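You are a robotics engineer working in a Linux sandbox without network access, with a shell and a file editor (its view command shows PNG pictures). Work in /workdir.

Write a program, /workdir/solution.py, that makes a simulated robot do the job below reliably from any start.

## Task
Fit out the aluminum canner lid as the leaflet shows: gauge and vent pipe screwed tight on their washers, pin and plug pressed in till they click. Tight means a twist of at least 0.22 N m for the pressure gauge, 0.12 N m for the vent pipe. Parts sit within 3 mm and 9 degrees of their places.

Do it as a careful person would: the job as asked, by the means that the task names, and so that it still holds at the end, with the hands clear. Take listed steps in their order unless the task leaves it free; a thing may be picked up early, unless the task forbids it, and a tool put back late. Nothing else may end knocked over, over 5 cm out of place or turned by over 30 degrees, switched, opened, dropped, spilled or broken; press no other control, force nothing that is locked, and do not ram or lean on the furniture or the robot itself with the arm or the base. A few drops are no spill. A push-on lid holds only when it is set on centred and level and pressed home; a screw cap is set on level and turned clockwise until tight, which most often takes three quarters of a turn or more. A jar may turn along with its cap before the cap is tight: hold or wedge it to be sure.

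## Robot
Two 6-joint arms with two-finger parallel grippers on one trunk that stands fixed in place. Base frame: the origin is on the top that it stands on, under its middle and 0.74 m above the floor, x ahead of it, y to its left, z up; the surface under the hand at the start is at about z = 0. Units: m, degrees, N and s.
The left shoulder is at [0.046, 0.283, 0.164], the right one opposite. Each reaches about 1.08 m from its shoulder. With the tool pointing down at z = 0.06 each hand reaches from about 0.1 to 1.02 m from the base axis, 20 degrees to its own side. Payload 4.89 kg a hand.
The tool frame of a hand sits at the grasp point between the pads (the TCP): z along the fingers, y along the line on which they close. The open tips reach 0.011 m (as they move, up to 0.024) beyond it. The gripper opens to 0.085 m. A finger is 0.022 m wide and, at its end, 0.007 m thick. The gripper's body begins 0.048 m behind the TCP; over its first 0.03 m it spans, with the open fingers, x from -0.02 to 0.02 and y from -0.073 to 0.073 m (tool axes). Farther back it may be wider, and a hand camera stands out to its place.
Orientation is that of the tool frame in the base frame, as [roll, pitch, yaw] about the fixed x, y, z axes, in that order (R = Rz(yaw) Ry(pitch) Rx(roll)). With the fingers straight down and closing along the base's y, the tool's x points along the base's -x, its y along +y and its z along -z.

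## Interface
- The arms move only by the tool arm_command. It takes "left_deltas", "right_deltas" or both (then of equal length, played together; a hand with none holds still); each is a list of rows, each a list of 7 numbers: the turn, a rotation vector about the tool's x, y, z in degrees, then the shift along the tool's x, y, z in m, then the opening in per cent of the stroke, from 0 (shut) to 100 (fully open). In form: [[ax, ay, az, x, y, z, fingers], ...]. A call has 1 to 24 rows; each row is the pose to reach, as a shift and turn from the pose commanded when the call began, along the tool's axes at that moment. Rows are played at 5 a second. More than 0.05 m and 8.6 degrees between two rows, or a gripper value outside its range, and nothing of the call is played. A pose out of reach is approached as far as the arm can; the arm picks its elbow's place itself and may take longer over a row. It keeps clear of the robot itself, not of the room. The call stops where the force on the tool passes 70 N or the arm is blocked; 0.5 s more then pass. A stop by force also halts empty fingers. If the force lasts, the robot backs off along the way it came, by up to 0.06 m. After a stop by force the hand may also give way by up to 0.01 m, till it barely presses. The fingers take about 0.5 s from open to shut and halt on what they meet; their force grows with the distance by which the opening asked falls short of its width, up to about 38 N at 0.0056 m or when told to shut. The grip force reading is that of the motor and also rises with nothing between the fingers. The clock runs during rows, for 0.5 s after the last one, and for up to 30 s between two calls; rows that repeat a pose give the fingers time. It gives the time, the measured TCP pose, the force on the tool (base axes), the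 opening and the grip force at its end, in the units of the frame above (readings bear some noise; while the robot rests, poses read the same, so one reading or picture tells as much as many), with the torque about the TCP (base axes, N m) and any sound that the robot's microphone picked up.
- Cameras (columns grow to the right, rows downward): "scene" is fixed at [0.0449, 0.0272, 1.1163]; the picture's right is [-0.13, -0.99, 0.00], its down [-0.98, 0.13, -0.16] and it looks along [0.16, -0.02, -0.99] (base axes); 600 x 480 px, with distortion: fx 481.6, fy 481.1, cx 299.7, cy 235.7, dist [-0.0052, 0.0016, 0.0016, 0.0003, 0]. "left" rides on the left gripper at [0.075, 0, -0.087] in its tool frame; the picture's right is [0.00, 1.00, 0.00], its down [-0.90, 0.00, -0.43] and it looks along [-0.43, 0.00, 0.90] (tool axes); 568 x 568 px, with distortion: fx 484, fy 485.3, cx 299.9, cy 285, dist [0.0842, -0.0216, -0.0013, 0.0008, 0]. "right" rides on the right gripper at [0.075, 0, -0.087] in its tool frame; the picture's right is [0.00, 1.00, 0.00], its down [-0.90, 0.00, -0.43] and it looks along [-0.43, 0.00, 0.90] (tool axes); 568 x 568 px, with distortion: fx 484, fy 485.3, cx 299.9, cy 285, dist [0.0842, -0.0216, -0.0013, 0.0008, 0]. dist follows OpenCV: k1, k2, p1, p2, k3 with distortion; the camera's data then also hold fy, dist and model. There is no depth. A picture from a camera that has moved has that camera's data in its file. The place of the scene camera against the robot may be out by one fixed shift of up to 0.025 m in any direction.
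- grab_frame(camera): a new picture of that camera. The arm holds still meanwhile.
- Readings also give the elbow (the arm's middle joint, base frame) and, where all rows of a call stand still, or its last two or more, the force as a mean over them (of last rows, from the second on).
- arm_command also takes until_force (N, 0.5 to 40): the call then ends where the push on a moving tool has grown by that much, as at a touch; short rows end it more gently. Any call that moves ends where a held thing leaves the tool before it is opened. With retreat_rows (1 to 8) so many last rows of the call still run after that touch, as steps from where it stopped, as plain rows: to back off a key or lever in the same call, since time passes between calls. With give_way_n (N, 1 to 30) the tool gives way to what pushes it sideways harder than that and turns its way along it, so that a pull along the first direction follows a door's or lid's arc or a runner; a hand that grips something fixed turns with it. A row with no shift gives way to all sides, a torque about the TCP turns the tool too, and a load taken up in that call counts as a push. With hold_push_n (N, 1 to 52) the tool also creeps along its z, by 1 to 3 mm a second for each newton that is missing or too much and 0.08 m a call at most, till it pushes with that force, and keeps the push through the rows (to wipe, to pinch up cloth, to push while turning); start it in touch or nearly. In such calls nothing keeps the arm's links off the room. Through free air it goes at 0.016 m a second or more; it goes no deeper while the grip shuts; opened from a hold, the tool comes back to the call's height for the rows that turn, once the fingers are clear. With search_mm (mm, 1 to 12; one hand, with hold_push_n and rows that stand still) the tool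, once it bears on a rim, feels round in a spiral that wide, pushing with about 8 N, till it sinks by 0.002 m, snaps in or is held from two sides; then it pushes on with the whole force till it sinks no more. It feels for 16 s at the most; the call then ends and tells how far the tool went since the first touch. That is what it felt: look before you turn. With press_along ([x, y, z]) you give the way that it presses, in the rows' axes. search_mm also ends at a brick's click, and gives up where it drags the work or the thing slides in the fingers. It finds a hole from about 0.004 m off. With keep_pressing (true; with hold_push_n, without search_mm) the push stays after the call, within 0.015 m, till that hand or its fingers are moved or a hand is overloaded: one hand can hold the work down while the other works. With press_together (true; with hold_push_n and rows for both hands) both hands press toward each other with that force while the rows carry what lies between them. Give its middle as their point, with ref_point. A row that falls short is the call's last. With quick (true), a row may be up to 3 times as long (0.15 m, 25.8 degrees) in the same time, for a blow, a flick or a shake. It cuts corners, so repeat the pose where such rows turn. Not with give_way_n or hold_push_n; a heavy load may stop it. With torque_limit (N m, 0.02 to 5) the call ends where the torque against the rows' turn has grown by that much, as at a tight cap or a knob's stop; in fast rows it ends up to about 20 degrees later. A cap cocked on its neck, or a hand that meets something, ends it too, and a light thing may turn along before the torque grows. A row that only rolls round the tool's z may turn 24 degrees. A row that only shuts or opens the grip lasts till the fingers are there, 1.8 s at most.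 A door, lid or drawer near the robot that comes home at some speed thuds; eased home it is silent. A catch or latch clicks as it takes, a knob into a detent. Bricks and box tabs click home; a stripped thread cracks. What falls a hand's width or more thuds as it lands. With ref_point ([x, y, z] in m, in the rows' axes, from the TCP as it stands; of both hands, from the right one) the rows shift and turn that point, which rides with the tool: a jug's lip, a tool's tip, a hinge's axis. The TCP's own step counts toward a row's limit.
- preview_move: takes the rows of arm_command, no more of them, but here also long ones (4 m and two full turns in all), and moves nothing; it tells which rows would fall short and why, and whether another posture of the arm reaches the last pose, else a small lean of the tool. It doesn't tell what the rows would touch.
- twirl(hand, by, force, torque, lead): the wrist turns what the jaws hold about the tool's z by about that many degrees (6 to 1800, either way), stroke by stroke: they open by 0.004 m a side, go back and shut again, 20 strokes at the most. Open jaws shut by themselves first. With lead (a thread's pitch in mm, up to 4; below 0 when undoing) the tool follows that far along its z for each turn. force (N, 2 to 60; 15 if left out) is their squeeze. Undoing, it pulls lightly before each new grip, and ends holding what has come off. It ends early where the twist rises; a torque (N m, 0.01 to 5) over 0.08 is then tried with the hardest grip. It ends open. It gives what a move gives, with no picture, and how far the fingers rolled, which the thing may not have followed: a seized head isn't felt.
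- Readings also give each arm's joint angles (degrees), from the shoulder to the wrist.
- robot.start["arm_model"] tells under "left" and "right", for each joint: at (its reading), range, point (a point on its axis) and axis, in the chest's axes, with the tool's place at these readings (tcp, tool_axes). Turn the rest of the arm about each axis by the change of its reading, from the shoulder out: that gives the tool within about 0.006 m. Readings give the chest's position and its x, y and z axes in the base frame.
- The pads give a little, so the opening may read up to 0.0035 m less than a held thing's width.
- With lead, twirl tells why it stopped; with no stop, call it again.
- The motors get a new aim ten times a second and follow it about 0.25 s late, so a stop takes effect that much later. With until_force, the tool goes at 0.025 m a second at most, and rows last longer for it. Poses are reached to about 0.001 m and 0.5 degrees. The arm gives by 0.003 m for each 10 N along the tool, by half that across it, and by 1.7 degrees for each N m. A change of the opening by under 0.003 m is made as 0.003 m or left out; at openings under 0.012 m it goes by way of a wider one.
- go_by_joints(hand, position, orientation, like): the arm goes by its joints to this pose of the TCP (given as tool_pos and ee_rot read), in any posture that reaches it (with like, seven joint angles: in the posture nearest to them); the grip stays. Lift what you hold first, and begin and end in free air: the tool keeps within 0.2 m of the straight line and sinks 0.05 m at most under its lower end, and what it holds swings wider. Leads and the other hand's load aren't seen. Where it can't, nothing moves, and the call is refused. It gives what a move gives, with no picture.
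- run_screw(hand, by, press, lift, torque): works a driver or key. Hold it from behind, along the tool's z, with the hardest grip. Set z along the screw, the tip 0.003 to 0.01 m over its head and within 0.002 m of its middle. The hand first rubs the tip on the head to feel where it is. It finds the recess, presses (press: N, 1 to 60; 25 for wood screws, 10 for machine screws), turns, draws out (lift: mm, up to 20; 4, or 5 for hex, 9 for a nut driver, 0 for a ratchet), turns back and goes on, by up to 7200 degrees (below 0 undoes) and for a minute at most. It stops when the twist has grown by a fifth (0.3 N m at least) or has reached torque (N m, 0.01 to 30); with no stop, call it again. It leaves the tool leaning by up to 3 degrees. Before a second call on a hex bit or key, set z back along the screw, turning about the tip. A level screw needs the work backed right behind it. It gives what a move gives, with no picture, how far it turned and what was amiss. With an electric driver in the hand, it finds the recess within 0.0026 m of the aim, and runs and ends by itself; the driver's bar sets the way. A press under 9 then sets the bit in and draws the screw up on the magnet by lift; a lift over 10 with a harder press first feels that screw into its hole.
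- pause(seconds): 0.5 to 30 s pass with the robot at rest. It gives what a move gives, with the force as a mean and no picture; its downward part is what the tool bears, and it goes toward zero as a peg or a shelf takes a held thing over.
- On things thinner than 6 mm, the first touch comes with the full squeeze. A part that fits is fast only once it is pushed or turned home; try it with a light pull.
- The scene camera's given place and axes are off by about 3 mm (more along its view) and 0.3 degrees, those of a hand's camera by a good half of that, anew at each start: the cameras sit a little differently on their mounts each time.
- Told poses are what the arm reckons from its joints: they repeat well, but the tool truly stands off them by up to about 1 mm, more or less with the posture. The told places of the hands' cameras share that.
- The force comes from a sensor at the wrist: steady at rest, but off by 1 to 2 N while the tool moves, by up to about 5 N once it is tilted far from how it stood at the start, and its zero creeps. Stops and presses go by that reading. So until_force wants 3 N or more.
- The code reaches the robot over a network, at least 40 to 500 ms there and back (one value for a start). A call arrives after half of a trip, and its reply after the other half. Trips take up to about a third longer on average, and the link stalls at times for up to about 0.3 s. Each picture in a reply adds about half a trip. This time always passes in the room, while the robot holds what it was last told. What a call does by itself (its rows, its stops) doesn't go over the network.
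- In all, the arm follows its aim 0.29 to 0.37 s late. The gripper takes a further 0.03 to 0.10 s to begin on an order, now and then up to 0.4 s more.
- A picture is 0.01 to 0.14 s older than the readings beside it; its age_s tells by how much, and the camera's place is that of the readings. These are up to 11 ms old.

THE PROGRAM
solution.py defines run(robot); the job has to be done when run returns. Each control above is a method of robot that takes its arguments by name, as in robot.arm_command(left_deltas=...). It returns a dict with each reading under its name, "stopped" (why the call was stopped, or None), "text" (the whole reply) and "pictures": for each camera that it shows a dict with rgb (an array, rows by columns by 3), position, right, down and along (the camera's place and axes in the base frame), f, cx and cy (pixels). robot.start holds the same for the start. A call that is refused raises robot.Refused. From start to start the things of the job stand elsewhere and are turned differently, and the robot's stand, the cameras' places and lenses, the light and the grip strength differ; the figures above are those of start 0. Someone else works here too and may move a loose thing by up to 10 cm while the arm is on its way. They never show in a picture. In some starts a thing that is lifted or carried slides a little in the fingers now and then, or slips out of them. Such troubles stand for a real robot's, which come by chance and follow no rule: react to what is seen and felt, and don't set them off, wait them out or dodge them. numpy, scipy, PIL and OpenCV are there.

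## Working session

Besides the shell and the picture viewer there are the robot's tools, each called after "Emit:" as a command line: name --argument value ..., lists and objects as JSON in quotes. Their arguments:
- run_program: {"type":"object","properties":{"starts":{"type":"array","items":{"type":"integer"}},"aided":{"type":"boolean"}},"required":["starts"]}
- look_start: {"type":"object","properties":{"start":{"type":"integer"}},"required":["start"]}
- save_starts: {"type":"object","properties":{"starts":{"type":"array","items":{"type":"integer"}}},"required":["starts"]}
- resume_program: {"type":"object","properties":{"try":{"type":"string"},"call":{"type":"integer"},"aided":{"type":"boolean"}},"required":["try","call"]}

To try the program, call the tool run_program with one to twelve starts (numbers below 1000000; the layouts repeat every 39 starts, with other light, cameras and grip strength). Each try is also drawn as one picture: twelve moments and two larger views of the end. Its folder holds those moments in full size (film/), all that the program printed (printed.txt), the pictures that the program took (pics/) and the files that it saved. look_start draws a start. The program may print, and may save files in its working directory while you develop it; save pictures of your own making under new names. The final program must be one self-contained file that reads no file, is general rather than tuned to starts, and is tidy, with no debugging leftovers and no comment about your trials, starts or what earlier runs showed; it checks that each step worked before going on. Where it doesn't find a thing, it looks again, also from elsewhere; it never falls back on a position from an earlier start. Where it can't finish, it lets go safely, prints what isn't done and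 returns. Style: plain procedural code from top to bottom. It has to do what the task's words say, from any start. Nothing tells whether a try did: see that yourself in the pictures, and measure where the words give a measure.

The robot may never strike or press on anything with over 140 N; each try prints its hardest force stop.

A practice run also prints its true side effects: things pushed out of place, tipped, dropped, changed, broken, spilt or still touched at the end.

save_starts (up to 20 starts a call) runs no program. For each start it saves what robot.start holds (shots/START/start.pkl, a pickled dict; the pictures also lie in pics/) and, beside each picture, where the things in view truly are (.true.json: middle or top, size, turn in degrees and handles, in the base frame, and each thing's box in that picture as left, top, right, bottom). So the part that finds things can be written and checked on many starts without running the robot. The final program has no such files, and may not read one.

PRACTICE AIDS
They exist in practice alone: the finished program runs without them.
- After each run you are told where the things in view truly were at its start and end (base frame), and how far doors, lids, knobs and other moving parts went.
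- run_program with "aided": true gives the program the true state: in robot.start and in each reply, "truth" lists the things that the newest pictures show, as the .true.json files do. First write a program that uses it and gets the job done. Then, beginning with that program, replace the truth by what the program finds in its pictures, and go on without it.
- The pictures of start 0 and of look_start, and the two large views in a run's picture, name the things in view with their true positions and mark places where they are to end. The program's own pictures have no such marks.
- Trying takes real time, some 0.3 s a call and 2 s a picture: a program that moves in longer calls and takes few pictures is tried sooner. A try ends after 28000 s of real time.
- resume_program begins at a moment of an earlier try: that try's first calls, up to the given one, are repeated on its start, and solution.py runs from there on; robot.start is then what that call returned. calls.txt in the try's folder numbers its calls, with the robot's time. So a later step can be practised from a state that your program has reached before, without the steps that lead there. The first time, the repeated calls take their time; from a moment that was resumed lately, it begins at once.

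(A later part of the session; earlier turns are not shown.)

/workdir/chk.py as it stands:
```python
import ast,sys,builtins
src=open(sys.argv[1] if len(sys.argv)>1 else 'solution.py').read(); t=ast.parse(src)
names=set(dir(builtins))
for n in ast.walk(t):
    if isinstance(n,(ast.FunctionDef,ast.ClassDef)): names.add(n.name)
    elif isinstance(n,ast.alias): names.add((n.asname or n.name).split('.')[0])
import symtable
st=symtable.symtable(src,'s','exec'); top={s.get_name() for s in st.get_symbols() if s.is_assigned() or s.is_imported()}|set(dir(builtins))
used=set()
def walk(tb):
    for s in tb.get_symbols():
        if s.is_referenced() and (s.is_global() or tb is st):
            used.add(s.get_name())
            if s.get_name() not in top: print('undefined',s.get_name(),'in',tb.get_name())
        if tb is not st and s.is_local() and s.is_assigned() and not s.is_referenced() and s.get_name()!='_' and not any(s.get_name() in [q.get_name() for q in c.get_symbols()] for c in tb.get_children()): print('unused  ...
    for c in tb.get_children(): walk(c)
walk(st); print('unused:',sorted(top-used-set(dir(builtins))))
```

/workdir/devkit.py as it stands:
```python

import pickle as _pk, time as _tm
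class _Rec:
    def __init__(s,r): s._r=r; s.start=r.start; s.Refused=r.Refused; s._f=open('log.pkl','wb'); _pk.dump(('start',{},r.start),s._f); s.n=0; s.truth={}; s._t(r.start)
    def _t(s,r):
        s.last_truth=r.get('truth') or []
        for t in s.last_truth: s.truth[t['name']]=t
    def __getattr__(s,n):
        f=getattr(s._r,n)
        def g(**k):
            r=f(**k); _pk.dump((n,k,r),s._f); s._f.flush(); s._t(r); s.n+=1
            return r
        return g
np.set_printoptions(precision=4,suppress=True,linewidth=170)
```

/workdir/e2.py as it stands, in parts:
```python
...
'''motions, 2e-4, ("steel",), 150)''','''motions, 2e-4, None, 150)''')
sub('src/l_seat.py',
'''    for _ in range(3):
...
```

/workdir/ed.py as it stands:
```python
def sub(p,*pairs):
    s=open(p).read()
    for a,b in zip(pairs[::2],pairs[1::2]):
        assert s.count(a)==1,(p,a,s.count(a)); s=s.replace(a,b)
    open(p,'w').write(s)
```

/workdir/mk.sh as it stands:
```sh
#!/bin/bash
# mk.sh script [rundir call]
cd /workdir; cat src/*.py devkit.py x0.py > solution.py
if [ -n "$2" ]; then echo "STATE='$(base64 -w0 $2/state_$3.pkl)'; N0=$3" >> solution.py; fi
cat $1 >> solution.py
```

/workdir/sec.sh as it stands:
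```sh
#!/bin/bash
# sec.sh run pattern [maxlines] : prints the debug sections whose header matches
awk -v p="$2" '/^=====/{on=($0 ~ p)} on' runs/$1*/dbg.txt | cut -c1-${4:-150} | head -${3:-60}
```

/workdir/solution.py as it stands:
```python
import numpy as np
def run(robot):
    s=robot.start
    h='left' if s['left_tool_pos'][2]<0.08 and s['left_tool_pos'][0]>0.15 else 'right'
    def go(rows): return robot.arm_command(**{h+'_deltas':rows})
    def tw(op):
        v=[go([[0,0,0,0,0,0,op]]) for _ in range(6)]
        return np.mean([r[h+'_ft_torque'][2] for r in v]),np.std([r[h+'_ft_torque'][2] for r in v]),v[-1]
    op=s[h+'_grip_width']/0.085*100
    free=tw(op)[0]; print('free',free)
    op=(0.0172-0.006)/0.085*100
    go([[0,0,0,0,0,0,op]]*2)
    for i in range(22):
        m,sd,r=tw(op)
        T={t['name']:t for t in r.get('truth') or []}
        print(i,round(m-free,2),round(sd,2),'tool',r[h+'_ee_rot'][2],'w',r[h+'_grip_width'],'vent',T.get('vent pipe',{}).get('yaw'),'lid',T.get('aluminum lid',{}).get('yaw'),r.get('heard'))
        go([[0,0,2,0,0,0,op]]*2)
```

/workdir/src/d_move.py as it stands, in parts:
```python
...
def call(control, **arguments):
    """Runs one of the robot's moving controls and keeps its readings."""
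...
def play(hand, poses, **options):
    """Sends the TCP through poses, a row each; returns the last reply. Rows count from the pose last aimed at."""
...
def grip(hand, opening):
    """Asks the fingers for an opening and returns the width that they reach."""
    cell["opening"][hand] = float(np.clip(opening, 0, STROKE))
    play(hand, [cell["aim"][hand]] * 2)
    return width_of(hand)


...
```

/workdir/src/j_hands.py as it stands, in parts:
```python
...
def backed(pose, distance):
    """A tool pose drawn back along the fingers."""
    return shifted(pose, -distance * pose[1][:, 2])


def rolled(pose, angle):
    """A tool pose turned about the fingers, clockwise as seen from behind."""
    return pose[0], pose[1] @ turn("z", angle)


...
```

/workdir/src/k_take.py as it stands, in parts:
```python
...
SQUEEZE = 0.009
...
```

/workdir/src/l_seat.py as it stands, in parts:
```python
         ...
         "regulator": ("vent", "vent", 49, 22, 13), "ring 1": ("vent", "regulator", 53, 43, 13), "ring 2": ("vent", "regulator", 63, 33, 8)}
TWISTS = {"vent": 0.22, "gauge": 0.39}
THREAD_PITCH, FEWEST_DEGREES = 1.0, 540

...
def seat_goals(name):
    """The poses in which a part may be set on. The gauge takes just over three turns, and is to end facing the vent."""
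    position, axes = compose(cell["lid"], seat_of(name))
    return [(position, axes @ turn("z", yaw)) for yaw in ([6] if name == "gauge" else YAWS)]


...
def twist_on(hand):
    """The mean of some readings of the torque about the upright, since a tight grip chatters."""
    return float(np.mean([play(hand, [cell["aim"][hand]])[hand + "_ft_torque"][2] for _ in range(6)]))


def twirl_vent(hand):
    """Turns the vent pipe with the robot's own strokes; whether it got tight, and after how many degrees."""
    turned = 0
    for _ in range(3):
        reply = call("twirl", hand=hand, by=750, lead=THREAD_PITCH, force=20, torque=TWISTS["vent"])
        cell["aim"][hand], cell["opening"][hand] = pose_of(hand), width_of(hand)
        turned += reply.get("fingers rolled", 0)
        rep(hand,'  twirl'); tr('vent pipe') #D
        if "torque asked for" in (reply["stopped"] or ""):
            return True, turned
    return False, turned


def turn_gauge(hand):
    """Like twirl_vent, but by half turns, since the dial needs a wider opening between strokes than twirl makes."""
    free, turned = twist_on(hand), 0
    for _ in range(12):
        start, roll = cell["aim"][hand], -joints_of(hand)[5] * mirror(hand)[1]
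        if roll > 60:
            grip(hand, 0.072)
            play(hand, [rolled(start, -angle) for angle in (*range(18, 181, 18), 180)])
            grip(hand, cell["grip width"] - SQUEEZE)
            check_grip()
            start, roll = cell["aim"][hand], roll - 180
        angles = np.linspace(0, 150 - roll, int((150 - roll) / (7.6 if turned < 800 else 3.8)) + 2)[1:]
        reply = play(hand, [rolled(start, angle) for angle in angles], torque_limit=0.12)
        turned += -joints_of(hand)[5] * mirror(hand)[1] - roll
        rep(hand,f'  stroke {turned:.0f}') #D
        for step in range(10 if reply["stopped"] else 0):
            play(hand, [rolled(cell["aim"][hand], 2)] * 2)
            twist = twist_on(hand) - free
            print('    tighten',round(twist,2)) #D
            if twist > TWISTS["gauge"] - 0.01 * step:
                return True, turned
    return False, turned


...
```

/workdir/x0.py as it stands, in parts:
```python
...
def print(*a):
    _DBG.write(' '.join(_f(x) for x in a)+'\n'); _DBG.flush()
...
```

```bash
cd /workdir && python3 - <<'E'
from ed import sub
sub('src/l_seat.py',
'''TWISTS = {"vent": 0.22, "gauge": 0.39}
THREAD_PITCH, FEWEST_DEGREES = 1.0, 540''',
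'''# The twists to reach, in N m, some way above what counts as tight.
TWISTS = {"vent": 0.16, "gauge": 0.275}
THREAD_PITCH, FEWEST_DEGREES = 1.0, 540''',
'''([6] if name == "gauge" else YAWS)''','''([10] if name == "gauge" else YAWS)''',
'''def twirl_vent(hand):
    """Turns the vent pipe with the robot's own strokes; whether it got tight, and after how many degrees."""
    turned = 0
    for _ in range(3):
        reply = call("twirl", hand=hand, by=750, lead=THREAD_PITCH, force=20, torque=TWISTS["vent"])
''','''def tighten(hand, free, twist, steps):
    """Turns on by small steps till the part bears this twist at rest; whether it does."""
    twists = [0]
    for _ in range(steps):
        play(hand, [rolled(cell["aim"][hand], 2)] * 2)
        twists.append(twist_on(hand) - free)
        print('    tighten',round(twists[-1],2)) #D
        if np.mean(twists[-2:]) > twist:
            return True
    return False


def twirl_vent(hand):
    """Turns the vent pipe with the robot's own strokes; whether it got tight, and after how many degrees."""
    turned = 0
    for _ in range(3):
        reply = call("twirl", hand=hand, by=750, lead=THREAD_PITCH, force=20, torque=1.4 * TWISTS["vent"])
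''',
'''        if "torque asked for" in (reply["stopped"] or ""):
            return True, turned
''','''        if "torque asked for" in (reply["stopped"] or ""):
            free = twist_on(hand)
            grip(hand, cell["grip width"] - SQUEEZE)
            tighten(hand, free, TWISTS["vent"], 6)
            return True, turned
''',
'''        reply = play(hand, [rolled(start, angle) for angle in angles], torque_limit=0.12)
''','''        reply = play(hand, [rolled(backed(start, -THREAD_PITCH * MM / 2), angle) for angle in angles], torque_limit=0.12)
''',
'''        for step in range(10 if reply["stopped"] else 0):
            play(hand, [rolled(cell["aim"][hand], 2)] * 2)
            twist = twist_on(hand) - free
            print('    tighten',round(twist,2)) #D
            if twist > TWISTS["gauge"] - 0.01 * step:
                return True, turned
''','''        if reply["stopped"] and tighten(hand, free, TWISTS["gauge"], 15):
            return True, turned
''')
E
cat src/k_take.py; cat src/m_run.py
```

```text
# ---------------------------------------------------------------- taking and putting down

SQUEEZE = 0.009
# Where a part is tried that has not gone in: mm in the plane of the pads and across it.
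TRIAL_OFFSETS = [(2, 0), (-2, 0), (0, 1.5), (0, -1.5), (4, 0), (-4, 0), (0, 3), (0, -3), (6, 0), (-6, 0),
                 (2, 3), (-2, -3), (2, -3), (-2, 3)]


def still_held():
    return cell["held"] is not None and width_of(cell["holder"]) > cell["opening"][cell["holder"]] + 0.003


def check_grip():
    if cell["held"] and abs(width_of(cell["holder"]) - cell["grip width"]) > 0.002:
        raise Setback(f"the {cell['held']} has slipped in the fingers" if still_held() else f"the {cell['held']} has dropped")


def approach(hand, goal, step=0.002):
    """Moves toward a tool pose till the tool bears on something; how far it then is from that pose.

    A touch that is felt in motion counts only if a small further push meets resistance, too.
    """
    free, way = force_on(hand), goal[0] - cell["aim"][hand][0]
    way = way / norm(way)
    for _ in range(8):
        if not glide(hand, goal, step, until_force=3.5)["stopped"]:
            break
        touch = pose_of(hand)[0], goal[1]
        play(hand, [shifted(touch, 1.5 * MM * way)] * 2)
        push = force_on(hand) - free
        print('     touch',round((goal[0]-touch[0])@way*1e3,1),'push',push,'moved',round((pose_of(hand)[0]-touch[0])@way*1e3,1)) #D
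        if push @ way < -2 and (pose_of(hand)[0] - touch[0]) @ way < 1.2 * MM:
            play(hand, [touch] * 2)
            return float((goal[0] - touch[0]) @ way)
    return float((goal[0] - pose_of(hand)[0]) @ way)


def pick(name, grasp):
    """Takes a part, after a last look at it from just above."""
    hand, hold, width = grasp["hand"], grasp["hold"], grasp["width"]
    kind, pose = kind_of(name), cell["things"][name]
    tool, cell["opening"][hand] = compose(pose, hold), grasp["opening"]
    travel(hand, backed(tool, HOVER))
    score, seen = refine([snap(hand)], kind, pose, level_motions(kind, pose), cues_at(middle(name)))
    print('  pick', name, hand, round(score,2), (middle(name, seen) - middle(name))*1e3, 'lean', round(angle_between(compose(pose, hold)[1][:,2],-UP)), 'open', round(grasp['opening'],3), 'worth', round(grasp['worth'],2)); terr(name,seen) #D
    if score < 0.25 or norm(middle(name, seen) - middle(name)) > 0.005:
        cell["missed"].append((tool, grasp["opening"]))
        raise Setback(f"the {name} is no longer where it was")
    settle(hand, backed(tool, 0.03))
    if "washer" in kind:
        glide(hand, backed(tool, 0.004))
        on_rim = any(distance_to(rim, pose[0]) < 0.004 for rim in lid_solids()[2:])
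        there = approach(hand, backed(tool, 0.0025 if on_rim else -0.004), 0.001) < 0.007
    else:
        there = approach(hand, tool, 0.005) < 0.002
    rep(hand,f'  at {(pose_of(hand)[0]-tool[0])*1e3}') #D
    if "out of reach" in cell["now"]["text"]:
        cell["blocked"][hand].append(joints_of(hand))
    reached = grip(hand, width - SQUEEZE) if there else 0
    for _ in range(3 if kind == "vent" and width > 0.01 else 0):
        if reached > width + 0.6 * MM:
            grip(hand, grasp["opening"])
            tool = rolled(tool, 20)
            glide(hand, tool)
            reached = grip(hand, width - SQUEEZE)
    rep(hand, '  gripped') #D
    if not width - 0.004 < reached < width + 0.003:
        cell["missed"].append((compose(pose, hold), grasp["opening"]))
        grip(hand, grasp["opening"])
        settle(hand, backed(tool, HOVER), 0.01)
        raise Setback(f"the fingers missed the {name}")
    cell.update({"held": name, "holder": hand, "in hand": invert(grasp["later"]), "grip width": reached})
    cell["taken as"] = compose(tool, cell["in hand"])[1]
    trh('gripped') #D
    for _ in range(3):
        if not glide(hand, shifted(tool, HOVER * UP), 0.01)["stopped"]:
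            break
    trh('lifted') #D
    check_grip()


def let_go(hand):
    """Opens the fingers and draws the hand back."""
    if cell["held"]:
        cell["things"][cell["held"]] = compose(pose_of(hand), cell["in hand"])
    grip(hand, max(width_of(hand), cell["grip width"] + 0.011))
    cell["held"] = None
    learn_aim(hand)
    settle(hand, backed(cell["aim"][hand], HOVER), 0.01)


def push_down(hand, free, most):
    """Pushes straight down, harder with each step, till a click is heard or the push has grown to most."""
    for _ in range(25):
        if cell["clicked"] or force_on(hand)[2] - free > most:
            break
        play(hand, [shifted(cell["aim"][hand], -1.5 * MM * UP)] * 2)
        rep(hand,'    press') #D


def level_axes(tool):
    """Two level directions: in the plane of a tool's pads, and across it."""
    yaw = heading(tool[1][:, 1])
    return direction(yaw - 90), direction(yaw)


def next_trial(shortfalls, enough):
    """Where to try next: at the deepest landing if that will do, beside it if it stands out, or else farther out."""
    deepest = min(shortfalls, key=shortfalls.get)
    if shortfalls[deepest] < enough:
        return deepest
    funnel = shortfalls[deepest] < max(shortfalls.values()) - 1.5 * MM
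    beside = [(deepest[0] + a, deepest[1] + b) for a, b in TRIAL_OFFSETS[:4] if funnel]
    return next((offset for offset in beside + TRIAL_OFFSETS if offset not in shortfalls), deepest)


def insert(tool, depth, slack, push=0):
    """Lowers the held part into or over what takes it, till it is within slack of a tool pose that lies this deep.

    Where it lands on the rim, it is tried a little aside, mostly in the plane of the pads, where it may have slid.
    A rim that is met too soon tells how far it has slid down. Returns the upward force that the tool read in free air.
    """
    hand, (along, across) = cell["holder"], level_axes(tool)
    travel(hand, shifted(tool, (depth + 0.025) * UP))
    (a, b), shortfalls, slid = (0, 0), {}, 0.0
    for _ in TRIAL_OFFSETS:
        trial = shifted(tool, (a * along + b * across) * MM)
        settle(hand, shifted(trial, (depth + slid + 0.009) * UP))
        check_grip()
        free = force_on(hand)[2]
        if approach(hand, shifted(trial, -0.005 * UP)) < MM and cell["held"] in SCREWING_GRIPS:
            raise Setback(f"the {cell['held']} meets nothing where it should")
        if push:
            push_down(hand, free, push)
        rep(hand,f'  insert {a} {b} short {(pose_of(hand)[0][2] - tool[0][2])*1e3:.1f}'); trh() #D
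        check_grip()
        shortfalls[a, b] = pose_of(hand)[0][2] - tool[0][2]
        if cell["clicked"] or shortfalls[a, b] < slack + slid:
            return free
        slid = 0.0 if push else max(slid, shortfalls[a, b] - depth - MM)
        a, b = next_trial(shortfalls, slack + slid)
        glide(hand, shifted(trial, (depth + slid + 0.011) * UP))
    raise Setback(f"the {cell['held']} does not go in")


def peek(tool, target, earlier=()):
    """A steep view from near a tool pose, aside of earlier ones, that shows the target past the fingers and their load."""
    hand, load = cell["holder"], solids_of(kind_of(cell["held"]), cell["in hand"])
    ring, (along, across) = target + 0.011 * np.array([direction(angle) for angle in range(0, 360, 60)]), level_axes(tool)
    shifts = [up * UP + a * along + b * across for up in (0.03, 0.05, 0.08, 0.11)
              for a in (0, -0.02, 0.02, -0.04, 0.04, -0.07, 0.07) for b in (0, -0.04, 0.04, -0.07, 0.07)]
    trials = []
    for shift, tip in itertools.product(shifts, (0, -20, 20, -40, 40)):
        trial = {**cell["last view"], "hand": hand, "tool": (tool[0] + shift, tool[1] @ turn("y", tip)), "width": width_of(hand)}
        eye = camera_of(trial)[0]
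        repeats = sum(norm(eye - camera_of(view)[0]) < 0.04 for view in earlier)
        trials.append((norm(shift) + abs(tip) / 600 + max(angle_between(eye - target, UP) - 38, 0) / 120 + repeats, trial))
    for _, trial in sorted(trials, key=lambda entry: entry[0]):
        blinds = [(compose(trial["tool"], pose), half) for pose, half in load]
        blinds += solids_of("gauge", cell["things"]["gauge"]) if "gauge" in cell["fitted"] else []
        if (np.abs(project(trial, ring) - 284).max() < 250 and shown_in(trial, ring).all()
                and in_line_of_sight(camera_of(trial)[0], ring, blinds).all()
                and clearance(hand, inverse(hand, *trial["tool"]), width_of(hand), known_solids(), load_balls(hand))[0] > 0.008):
            print('  peek', (trial['tool'][0]-tool[0])*1e3, round(swing_between(trial['tool'],tool)), 'steep', round(angle_between(camera_of(trial)[0]-target,UP))) #D
            travel(hand, trial["tool"])
            check_grip()
            view = snap(hand)
            trh('peek') #D
            return view
    raise Setback("there is no way to see where the part goes")


def hole_near(view, point, reach):
    """The middle of the hole that a view shows within reach of a point, or None."""
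    spots = [spot for spot, size in dark_spots(view, point, reach + 0.017) if size > 0.007 and norm(spot - point) < reach]
    return spots[0] if spots else None


def note_roll(view):
    """Corrects the pose of a gauge that is held by its rim by how far it has rolled, which its brass stem shows."""
    facing = {**view, "tool": (np.zeros(3), tool_axes(0, 40))}
    pose = compose(facing["tool"], cell["in hand"])
    lever = np.radians(middle("gauge", pose) - place(pose, DIAL_CENTRE)) / MM
    motions = np.array([np.r_[np.cross(axis, lever), axis] for axis in (pose[1][:, 1], facing["tool"][1][:, 1])])
    score, seen = refine([facing], "gauge", pose, motions, {"steel": None}, 2e-4, 150)
    roll = turn("y", Rotation.from_matrix(pose[1].T @ seen[1]).as_rotvec(degrees=True)[1])
    print('  roll',round(score,2),Rotation.from_matrix(pose[1].T @ seen[1]).as_rotvec(degrees=True)) #D
    if score > 0.6:
        cell["in hand"] = compose(cell["in hand"], (DIAL_CENTRE - roll @ DIAL_CENTRE, roll))


def stand_in_block(goal):
    """Stands the held part in a block's hole."""
    name, hand, hold = cell["held"], cell["holder"], invert(cell["in hand"])
    hole = hole_near(peek(compose(goal, hold), goal[0]), goal[0], 0.012)
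    if hole is None:
        cell["holes"] = []
        raise Setback("the block's hole is not where it was")
    print('  hole',(hole-goal[0])*1e3) #D
    block = min((other for other, _, _ in cell["holes"]), key=lambda other: norm(middle(other) - hole))
    cell["things"][block] = shifted(cell["things"][block], hole - goal[0])
    if name == "gauge":
        travel(hand, compose((hole + 0.035 * UP, goal[1]), hold))
        note_roll(snap(hand))
    insert(compose((hole, goal[1]), invert(cell["in hand"])), 0.011, 0.0065)
    let_go(hand)
    cell["things"][name] = hole, goal[1]


def lay_down(goal):
    """Lets the held part go just above the table."""
    name, hand = cell["held"], cell["holder"]
    tool = compose(goal, invert(cell["in hand"]))
    travel(hand, shifted(tool, 0.04 * UP))
    check_grip()
    approach(hand, shifted(tool, 0.003 * UP), 0.004)
    let_go(hand)
    cell["things"][name] = goal


def put_aside():
    """Puts the held part on an open spot, the same way up as it was taken."""
    name, hand, hold = cell["held"], cell["holder"], invert(cell["in hand"])
    cell["grip width"], settings = width_of(hand), []
    for spot in free_spots(name):
        position = spot - (points_of(kind_of(name)) @ cell["taken as"][2]).min() * UP
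        goals = [(position, turn("z", yaw) @ cell["taken as"]) for yaw in YAWS]
        settings.append(best_setting(name, hand, hold, width_of(hand), goals))
    lay_down(max(settings, key=lambda entry: entry[0])[1])


def drag_out(name):
    """Sets the shut finger tips on a part that cannot be gripped where it lies, and draws it toward the open."""
    centre, spot = middle(name), support(middle(name))
    top = np.r_[centre[:2], place(cell["things"][name], points_of(kind_of(name)))[:, 2].max()]
    walls = [solid for solid in known_solids([name]) + robot_solids() if distance_to(solid, spot - MM * UP) > 0]
    ways = np.array([0.035 * direction(yaw) for yaw in YAWS])
    way = ways[np.min([distance_to(wall, centre + ways) for wall in walls], axis=0).argmax()]
    tools = [backed((top, tool_axes(yaw, lean)), tip_reach(0) + 0.002) for yaw in YAWS for lean in (0, -20, 20, 40)]
    eases = np.array([sum(ease_of(hand, [shifted(tool, shift) for tool in tools], 0, spot, [name]) for shift in (0, way))
                      for hand in HANDS]) - [angle_between(tool[1][:, 2], -UP) / 10 for tool in tools]
    if eases.max() == -np.inf:
        raise Setback(f"the {name} cannot be reached")
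    hand, tool = HANDS[eases.max(axis=1).argmax()], tools[eases.max(axis=0).argmax()]
    cell["opening"][hand] = 0
    travel(hand, shifted(tool, 0.03 * UP))
    free = force_on(hand)[2]
    if approach(hand, shifted(tool, centre - top - 0.003 * UP)) > MM:
        push_down(hand, free, 4)
        glide(hand, shifted(cell["aim"][hand], way), 0.004)
        cell["things"][name] = shifted(cell["things"][name], way / 2)
    rep(hand,'  dragged'); terr(name,cell['things'][name]) #D
    settle(hand, shifted(cell["aim"][hand], HOVER * UP), 0.01)


def fetch(name):
    """Ends with a part held so that it can be seated; on the way it may be turned and put down again."""
    threaded = name in SCREWING_GRIPS
    for _ in range(6):
        if threaded and not cell["holes"]:
            look_round()
        locate(name)
        pose = cell["things"][name]
        if threaded and pose[1][2, 2] > 0.98:
            pose = cell["things"][name] = face_forward(pose) if name == "gauge" else pose
            plan = plan_transfer(name, pose, seat_goals(name), screwing=True)
            if plan:
                return pick(name, plan[0])
        goals = socket_goals(name) if threaded else seat_goals(name)
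        direct = plan_transfer(name, pose, goals)
        grasp, goal = direct or plan_staging(name, goals) or (None, None)
        if grasp is None:
            drag_out(name)
            continue
        pick(name, grasp)
        if not direct:
            lay_down(goal)
        elif threaded:
            stand_in_block(goal)
        else:
            return
    raise Setback(f"the {name} cannot be got into the right grip")


# ---------------------------------------------------------------- the job

MOST_SETBACKS = 8


def begin(robot):
    cell.update({"robot": robot, "now": robot.start, "lid": None, "things": {}, "fitted": {}, "holes": [], "false": [], "missed": [],
                 "held": None, "holder": None, "clicked": False, "ready": False})
    for key, value in (("opening", STROKE), ("mount", (CAMERA_PLACE, CAMERA_AXES)), ("blocked", [])):
        cell[key] = {hand: copy.copy(value) for hand in HANDS}
    cell["aim"] = {hand: pose_of(hand) for hand in HANDS}
    read_arms(robot.start)


def get_ready():
    """Raises the hands, looks round, measures both hand cameras against the lid and notes where everything is."""
    for hand in HANDS if cell["lid"] is None else ():
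        position, axes = pose_of(hand)
        glide(hand, (np.r_[position[0] - 0.03, position[1], max(position[2] + 0.03, 0.36)], axes), 0.04)
    views = survey_views(SURVEYS[0])
    cell["tint"] = {hand: table_tint([view for view in views if view["hand"] == hand] or views) for hand in HANDS}
    note_furniture(views)
    if cell["lid"] is None or "leaflet" not in cell["things"]:
        views += survey_views(SURVEYS[1])
        note_furniture(views)
    if cell["lid"] is None:
        raise Setback("the lid is not to be seen")
    for hand in HANDS[::-1]:
        calibrate(hand)
    take_stock(views)
    cell["ready"] = True
    print({k:np.round(middle(k)*1e3).astype(int).tolist() for k in cell['things']}) #D


def free_hands():
    """After a setback, a part that is still held is put aside."""
    if still_held():
        put_aside()
    cell["held"], cell["clicked"] = None, False


def check_lid():
    """A last look at the fitted lid; a regulator that is gone is to be fitted again, with its rings."""
    if not in_place("regulator"):
        for name in PARTS[-3:]:
            del cell["fitted"][name]
        raise Setback("the regulator is not on the vent pipe")


def to_do():
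    return [name for name in PARTS if name not in cell["fitted"]]


def run(robot):
    robot=dev_start(robot) #D
    begin(robot)
    dev_state() #D
    setbacks = dict.fromkeys(PARTS, 0)
    while to_do() and setbacks[to_do()[0]] < MOST_SETBACKS:
        name = to_do()[0]
        dev_step(name) #D
        try:
            free_hands()
            if not cell["ready"]:
                get_ready()
                dev_step(name) #D
            # A loose part that got away close over its seat may have dropped right into it.
            if not (setbacks[name] and name in ("blue washer", "red washer", "regulator") and in_place(name)):
                fit(name)
            cell["fitted"][name] = seat_of(name)
            set_lid(cell["lid"])
            snap(cell['holder']); terr(name,cell['things'][name],'SEATED '+name) #D
            if not to_do():
                check_lid()
        except Setback as trouble:
            print(f"Setback with the {name}: {trouble}.")
            setbacks[name] += MOST_SETBACKS if isinstance(trouble, Impasse) else 1
            if setbacks[name]>=DEV_MOST: setbacks[name]=99 #D
    dev_step('end') #D
    for step in (free_hands, *(functools.partial(park, hand) for hand in HANDS)):
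        try:
            step()
        except Setback as trouble:
            print(f"Setback in clearing the hands: {trouble}.")
    print(f"Not done: {', '.join(to_do())}." if to_do() else "The lid is fitted out.")
```

```bash
cd /workdir && ./sec.sh 038_start116 "plug" 60 170
```

```text
===== plug # 1 t 1 wall 1 cpu 0
mount right 32 [0.1 -0.6 1.5 0.1 -0.0 0.0 315.3 23.4 17.1] 0.16
mount left 32 [0.5 -0.5 0.1 0.0 0.2 0.1 314.8 22.4 16.9] 0.33
{'leaflet': [641, -13, 50], 'block 1': [418, -216, 9], 'block 2': [336, 251, 9], 'ring 1': [415, 362, 5], 'plug': [335, -375, 10], 'gauge': [100, 198, 12], 'ring 2': [343
===== plug # 62 t 172 wall 248 cpu 11
  inspect plug 0.76 0.77 [335.7 -374.1 9.5] [-0.1 -0.1 1.4] 54 8.6
      true-belief [0.3 -0.9 0.5] tilt 0 54 yaw 175.0 -36
  pick plug left 0.88 [-0.1 0.5 0.0] lean 4 open 0.034 worth 1.64
      true-belief [0.4 -1.4 0.5] tilt 0 54 yaw 175.0 -35
  at [-0.1 -0.5  0. ] |#78 p [328.0 -385.2 33.2] F [0.5 0.5 0.5] Tz 0.02 w 34.3  
  gripped |#79 p [327.9 -385.2 33.1] F [0.6 0.5 0.4] Tz 0.01 w 20.8  
     inhand gripped (tool) [0.0 -0.6 -0.5] tilt 0 54 z [0.0 20.0]
     inhand lifted (tool) [0.1 -0.9 -0.8] tilt 0 54 z [60.0 80.0]
  peek [-19.5 4.5 50.0] 0 steep 3
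     inhand peek (tool) [2.1 1.2 -1.6] tilt 54 0 z [66.0 102.0]
  offset [-0.6 -0.1 0.0]
     touch 10.9 push [-0.7 -0.1 3.8] moved 0.1
    press |#88 p [397.8 37.0 61.1] F [-0.1 3.0 5.1] Tz 0.24 w 21.5  
    press |#89 p [398.1 37.2 61.0] F [1.6 2.9 10.9] Tz 0.24 w 21.5  
    press |#90 p [398.7 37.5 60.5] F [2.1 3.0 13.6] Tz 0.23 w 21.5  
    press |#91 p [398.8 37.3 60.4] F [1.6 5.1 17.9] Tz 0.19 w 21.5  
  insert 0 0 short 5.0 |#91 p [398.8 37.3 60.4] F [1.6 5.1 17.9] Tz 0.19 w 21.5  
     inhand  (tool) [2.7 0.8 -1.3] tilt 55 1 z [21.0 57.0]
    press |#92 p [398.8 37.2 60.4] F [2.7 4.5 24.0] Tz 0.15 w 21.5  
    press |#93 p [398.9 37.1 60.4] F [2.6 4.7 27.0] Tz 0.21 w 21.5  
    press |#94 p [398.9 37.1 60.2] F [1.0 2.3 30.2] Tz 0.23 w 21.5  
    press |#95 p [398.8 37.2 57.4] F [0.3 2.6 27.6] Tz 0.24 w 21.5  
    press |#96 p [398.9 37.0 56.0] F [1.4 5.1 26.7] Tz 0.18 w 21.5  
    press |#97 p [398.3 37.3 54.7] F [0.4 2.5 26.9] Tz 0.22 w 21.5  
    press |#98 p [398.4 37.2 53.6] F [1.3 5.6 30.1] Tz 0.19 w 21.5  
    press |#99 p [398.4 37.2 53.6] F [0.8 6.1 33.5] Tz 0.23 w 21.5  
    press |#100 p [398.5 37.2 53.6] F [0.0 5.9 40.0] Tz 0.07 w 21.5  
    press |#101 p [398.5 37.2 53.5] F [-0.8 7.5 43.1] Tz 0.4 w 21.5  
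    press |#102 p [398.6 37.2 53.5] F [-1.4 7.0 45.7] Tz 0.32 w 21.5  
    press |#103 p [398.7 37.2 53.5] F [-1.7 7.6 52.1] Tz 0.45 w 21.5  
     touch 22.1 push [-0.4 0.2 1.8] moved 0.1
     touch 22.0 push [-0.2 0.6 2.0] moved 0.0
    press |#113 p [385.8 40.2 75.5] F [-0.1 0.6 3.1] Tz 0.0 w 0.0  
    press |#114 p [386.0 40.1 75.4] F [-1.0 1.6 8.4] Tz -0.01 w 0.0  
    press |#115 p [386.1 40.1 75.1] F [-1.3 1.9 11.2] Tz -0.01 w 0.0  
    press |#116 p [385.9 40.5 74.9] F [-1.6 3.6 15.4] Tz -0.01 w 0.0  
    press |#117 p [386.4 40.4 74.8] F [-2.5 3.2 18.7] Tz -0.01 w 0.0  
    press |#118 p [386.3 40.7 75.2] F [-2.5 3.7 20.6] Tz -0.02 w 0.0  
    press |#119 p [386.8 40.3 75.1] F [-2.9 3.9 25.6] Tz -0.03 w 0.0  
    press |#120 p [386.8 40.4 75.0] F [-3.9 4.6 28.5] Tz -0.03 w 0.0  
    press |#121 p [387.5 40.1 74.9] F [-4.3 4.3 33.4] Tz -0.04 w 0.0  
    press |#122 p [387.5 40.2 74.8] F [-5.7 5.9 36.2] Tz -0.01 w 0.0  
    press |#123 p [387.5 40.0 74.8] F [-6.9 6.5 41.1] Tz -0.01 w 0.0  
    press |#124 p [387.3 40.1 74.7] F [-5.7 6.2 43.4] Tz -0.02 w 0.0  
    press |#125 p [387.3 40.0 74.7] F [-8.0 7.3 46.2] Tz -0.01 w 0.0  
    press |#126 p [387.8 39.4 74.7] F [-7.9 7.1 51.2] Tz 0.0 w 0.0  
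    press |#127 p [387.7 39.3 74.7] F [-8.0 7.6 55.8] Tz 0.0 w 0.0  
    press |#128 p [387.5 39.2 74.6] F [-8.7 8.3 58.6] Tz 0.01 w 0.0  
    press |#129 p [386.6 39.4 74.3] F [-10.6 6.9 61.2] Tz -0.01 w 0.0  
Setback with the plug: the plug does not click.
===== plug # 131 t 322 wall 456 cpu 14
  inspect plug 0.79 0.8 [385.8 39.5 40.0] [0.3 -0.2 -0.5] 180 6.0 steel
      true-belief [-0.8 1.5 -2.0] tilt 71 180 yaw 86.0 0
  pick plug left 0.85 [-10.1 -6.2 0.0] lean 60 open 0.034 worth 1.22
      true-belief [9.4 7.7 -2.0] tilt 71 180 yaw 86.0 0
```

```bash
cd /workdir && grep -E "=====|Setback|SEATED" runs/038_start116/dbg.txt | cut -c1-150; ls runs/038_start116; cat runs/038_start116/printed.txt | head
```

```text
===== plug # 1 t 1 wall 1 cpu 0
===== plug # 62 t 172 wall 248 cpu 11
Setback with the plug: the plug does not click.
===== plug # 131 t 322 wall 456 cpu 14
Setback with the plug: the plug is no longer where it was.
===== plug # 138 t 349 wall 497 cpu 28
     SEATED plug true-belief [-0.2 -0.4 0.0] tilt 0 0 yaw 98.0 17
===== pin # 188 t 486 wall 682 cpu 47
     SEATED pin true-belief [1.5 0.8 0.0] tilt 2 0 yaw -98.0 17
===== blue washer # 244 t 614 wall 843 cpu 51
     SEATED blue washer true-belief [0.7 0.8 0.5] tilt 0 0 yaw -114.0 17
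===== red washer # 267 t 660 wall 915 cpu 53
     SEATED red washer true-belief [-0.1 0.6 0.5] tilt 0 0 yaw -43.0 17
===== vent # 294 t 726 wall 1041 cpu 55
     SEATED vent true-belief [-1.3 -0.7 -0.5] tilt 0 0 yaw 162.0 17
===== gauge # 375 t 1020 wall 1463 cpu 65
     SEATED gauge true-belief [0.1 -0.5 0.5] tilt 0 0 yaw 12.0 17
===== regulator # 526 t 1315 wall 2139 cpu 70
     SEATED regulator true-belief [0.4 0.7 -0.5] tilt 0 0 yaw -2.0 17
===== ring 1 # 551 t 1383 wall 2239 cpu 75
     SEATED ring 1 true-belief [1.4 0.7 0.0] tilt 0 0 yaw 28.0 17
===== ring 2 # 573 t 1434 wall 2323 cpu 78
     SEATED ring 2 true-belief [1.4 0.7 0.0] tilt 0 0 yaw -66.0 17
===== end # 602 t 1511 wall 2430 cpu 83
calls.txt
d265_seated.png
d292_seated.png
d357_seated.png
d412_seated.png
d542_seated.png
d563_seated.png
d589_seated.png
d601_seated.png
dbg.txt
face403.png
film
film.png
log.pkl
pics
printed.txt
solution.py
state_1.pkl
state_131.pkl
state_138.pkl
state_188.pkl
state_244.pkl
state_267.pkl
state_294.pkl
state_375.pkl
state_526.pkl
state_551.pkl
state_573.pkl
state_602.pkl
state_62.pkl
```

View /workdir/runs/038_start116/film.png

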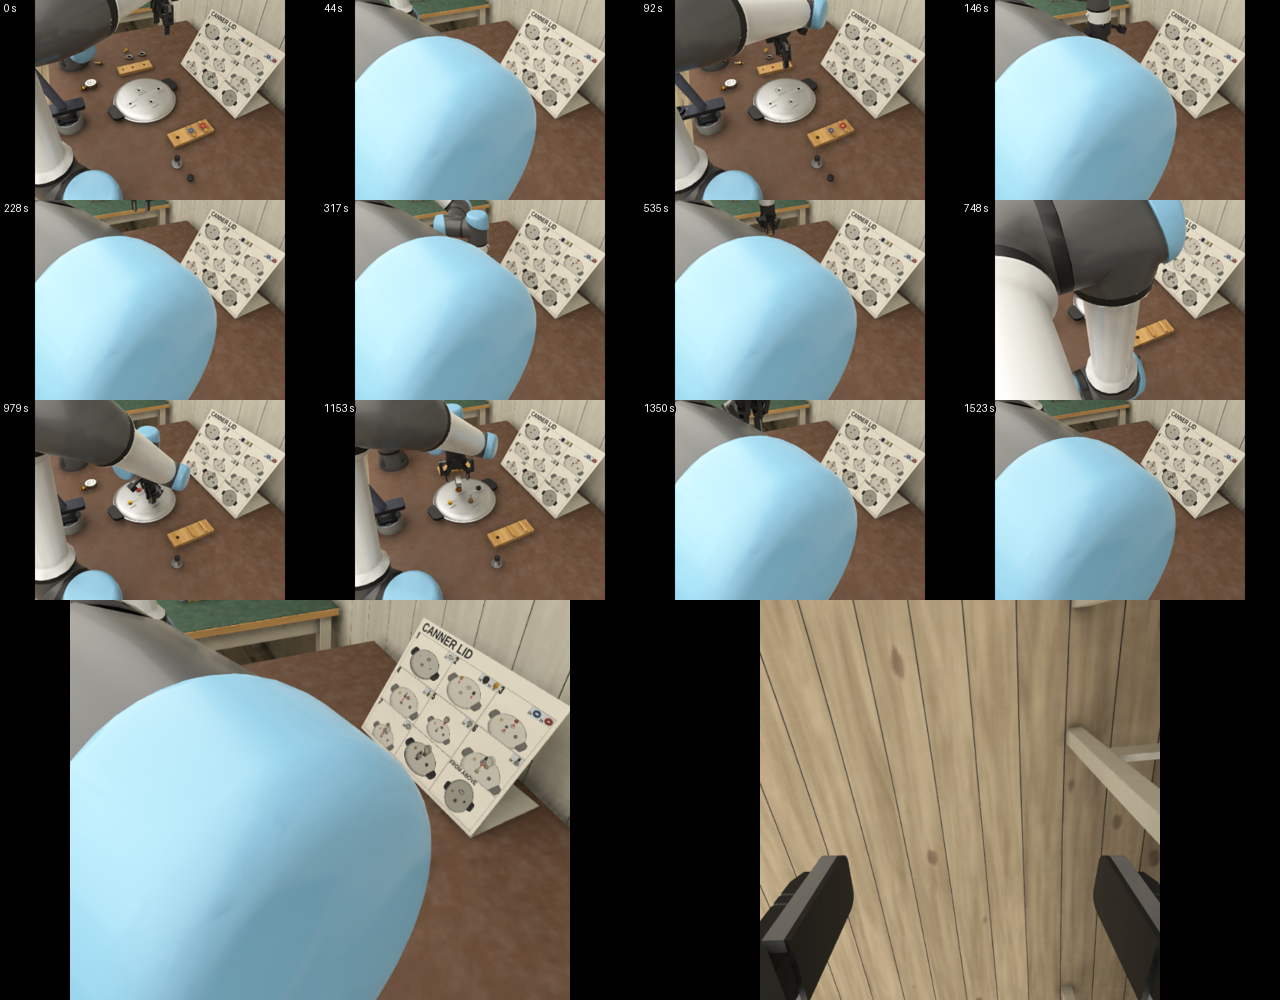

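```bash
cd /workdir && ls runs/038_start116/pics | tail -6; python3 - <<'E'
import cv2,glob,numpy as np
fs=sorted(glob.glob('runs/038_start116/pics/*.png')+glob.glob('runs/038_start116/pics/*.jpg'))[-3:]
cv2.imwrite('v/a.png',np.hstack([cv2.resize(cv2.imread(f),(450,450)) for f in fs])); print(fs)
E
```

```text
654_right.json
654_right.png
656_right.json
656_right.png
658_right.json
658_right.png
['runs/038_start116/pics/654_right.png', 'runs/038_start116/pics/656_right.png', 'runs/038_start116/pics/658_right.png']
```

View /workdir/v/a.png

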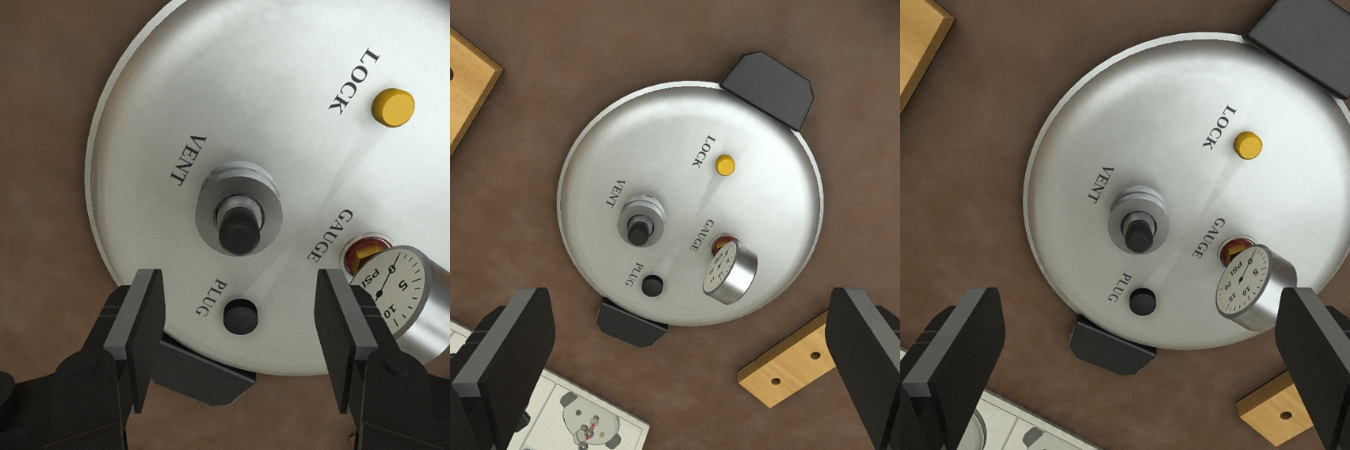

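```bash
cd /workdir && ./mk.sh x1.py && python3 chk.py 2>&1 | tail -3; rm -rf old/src_040; cp -r src old/src_040; df -h /workdir | tail -1
```

```text
undefined N0 in dev_state
undefined _T0 in dev_step
unused: ['TR', '_tm', 'run', 'site']
/dev/vda        252G   13G   69G  16% /
```

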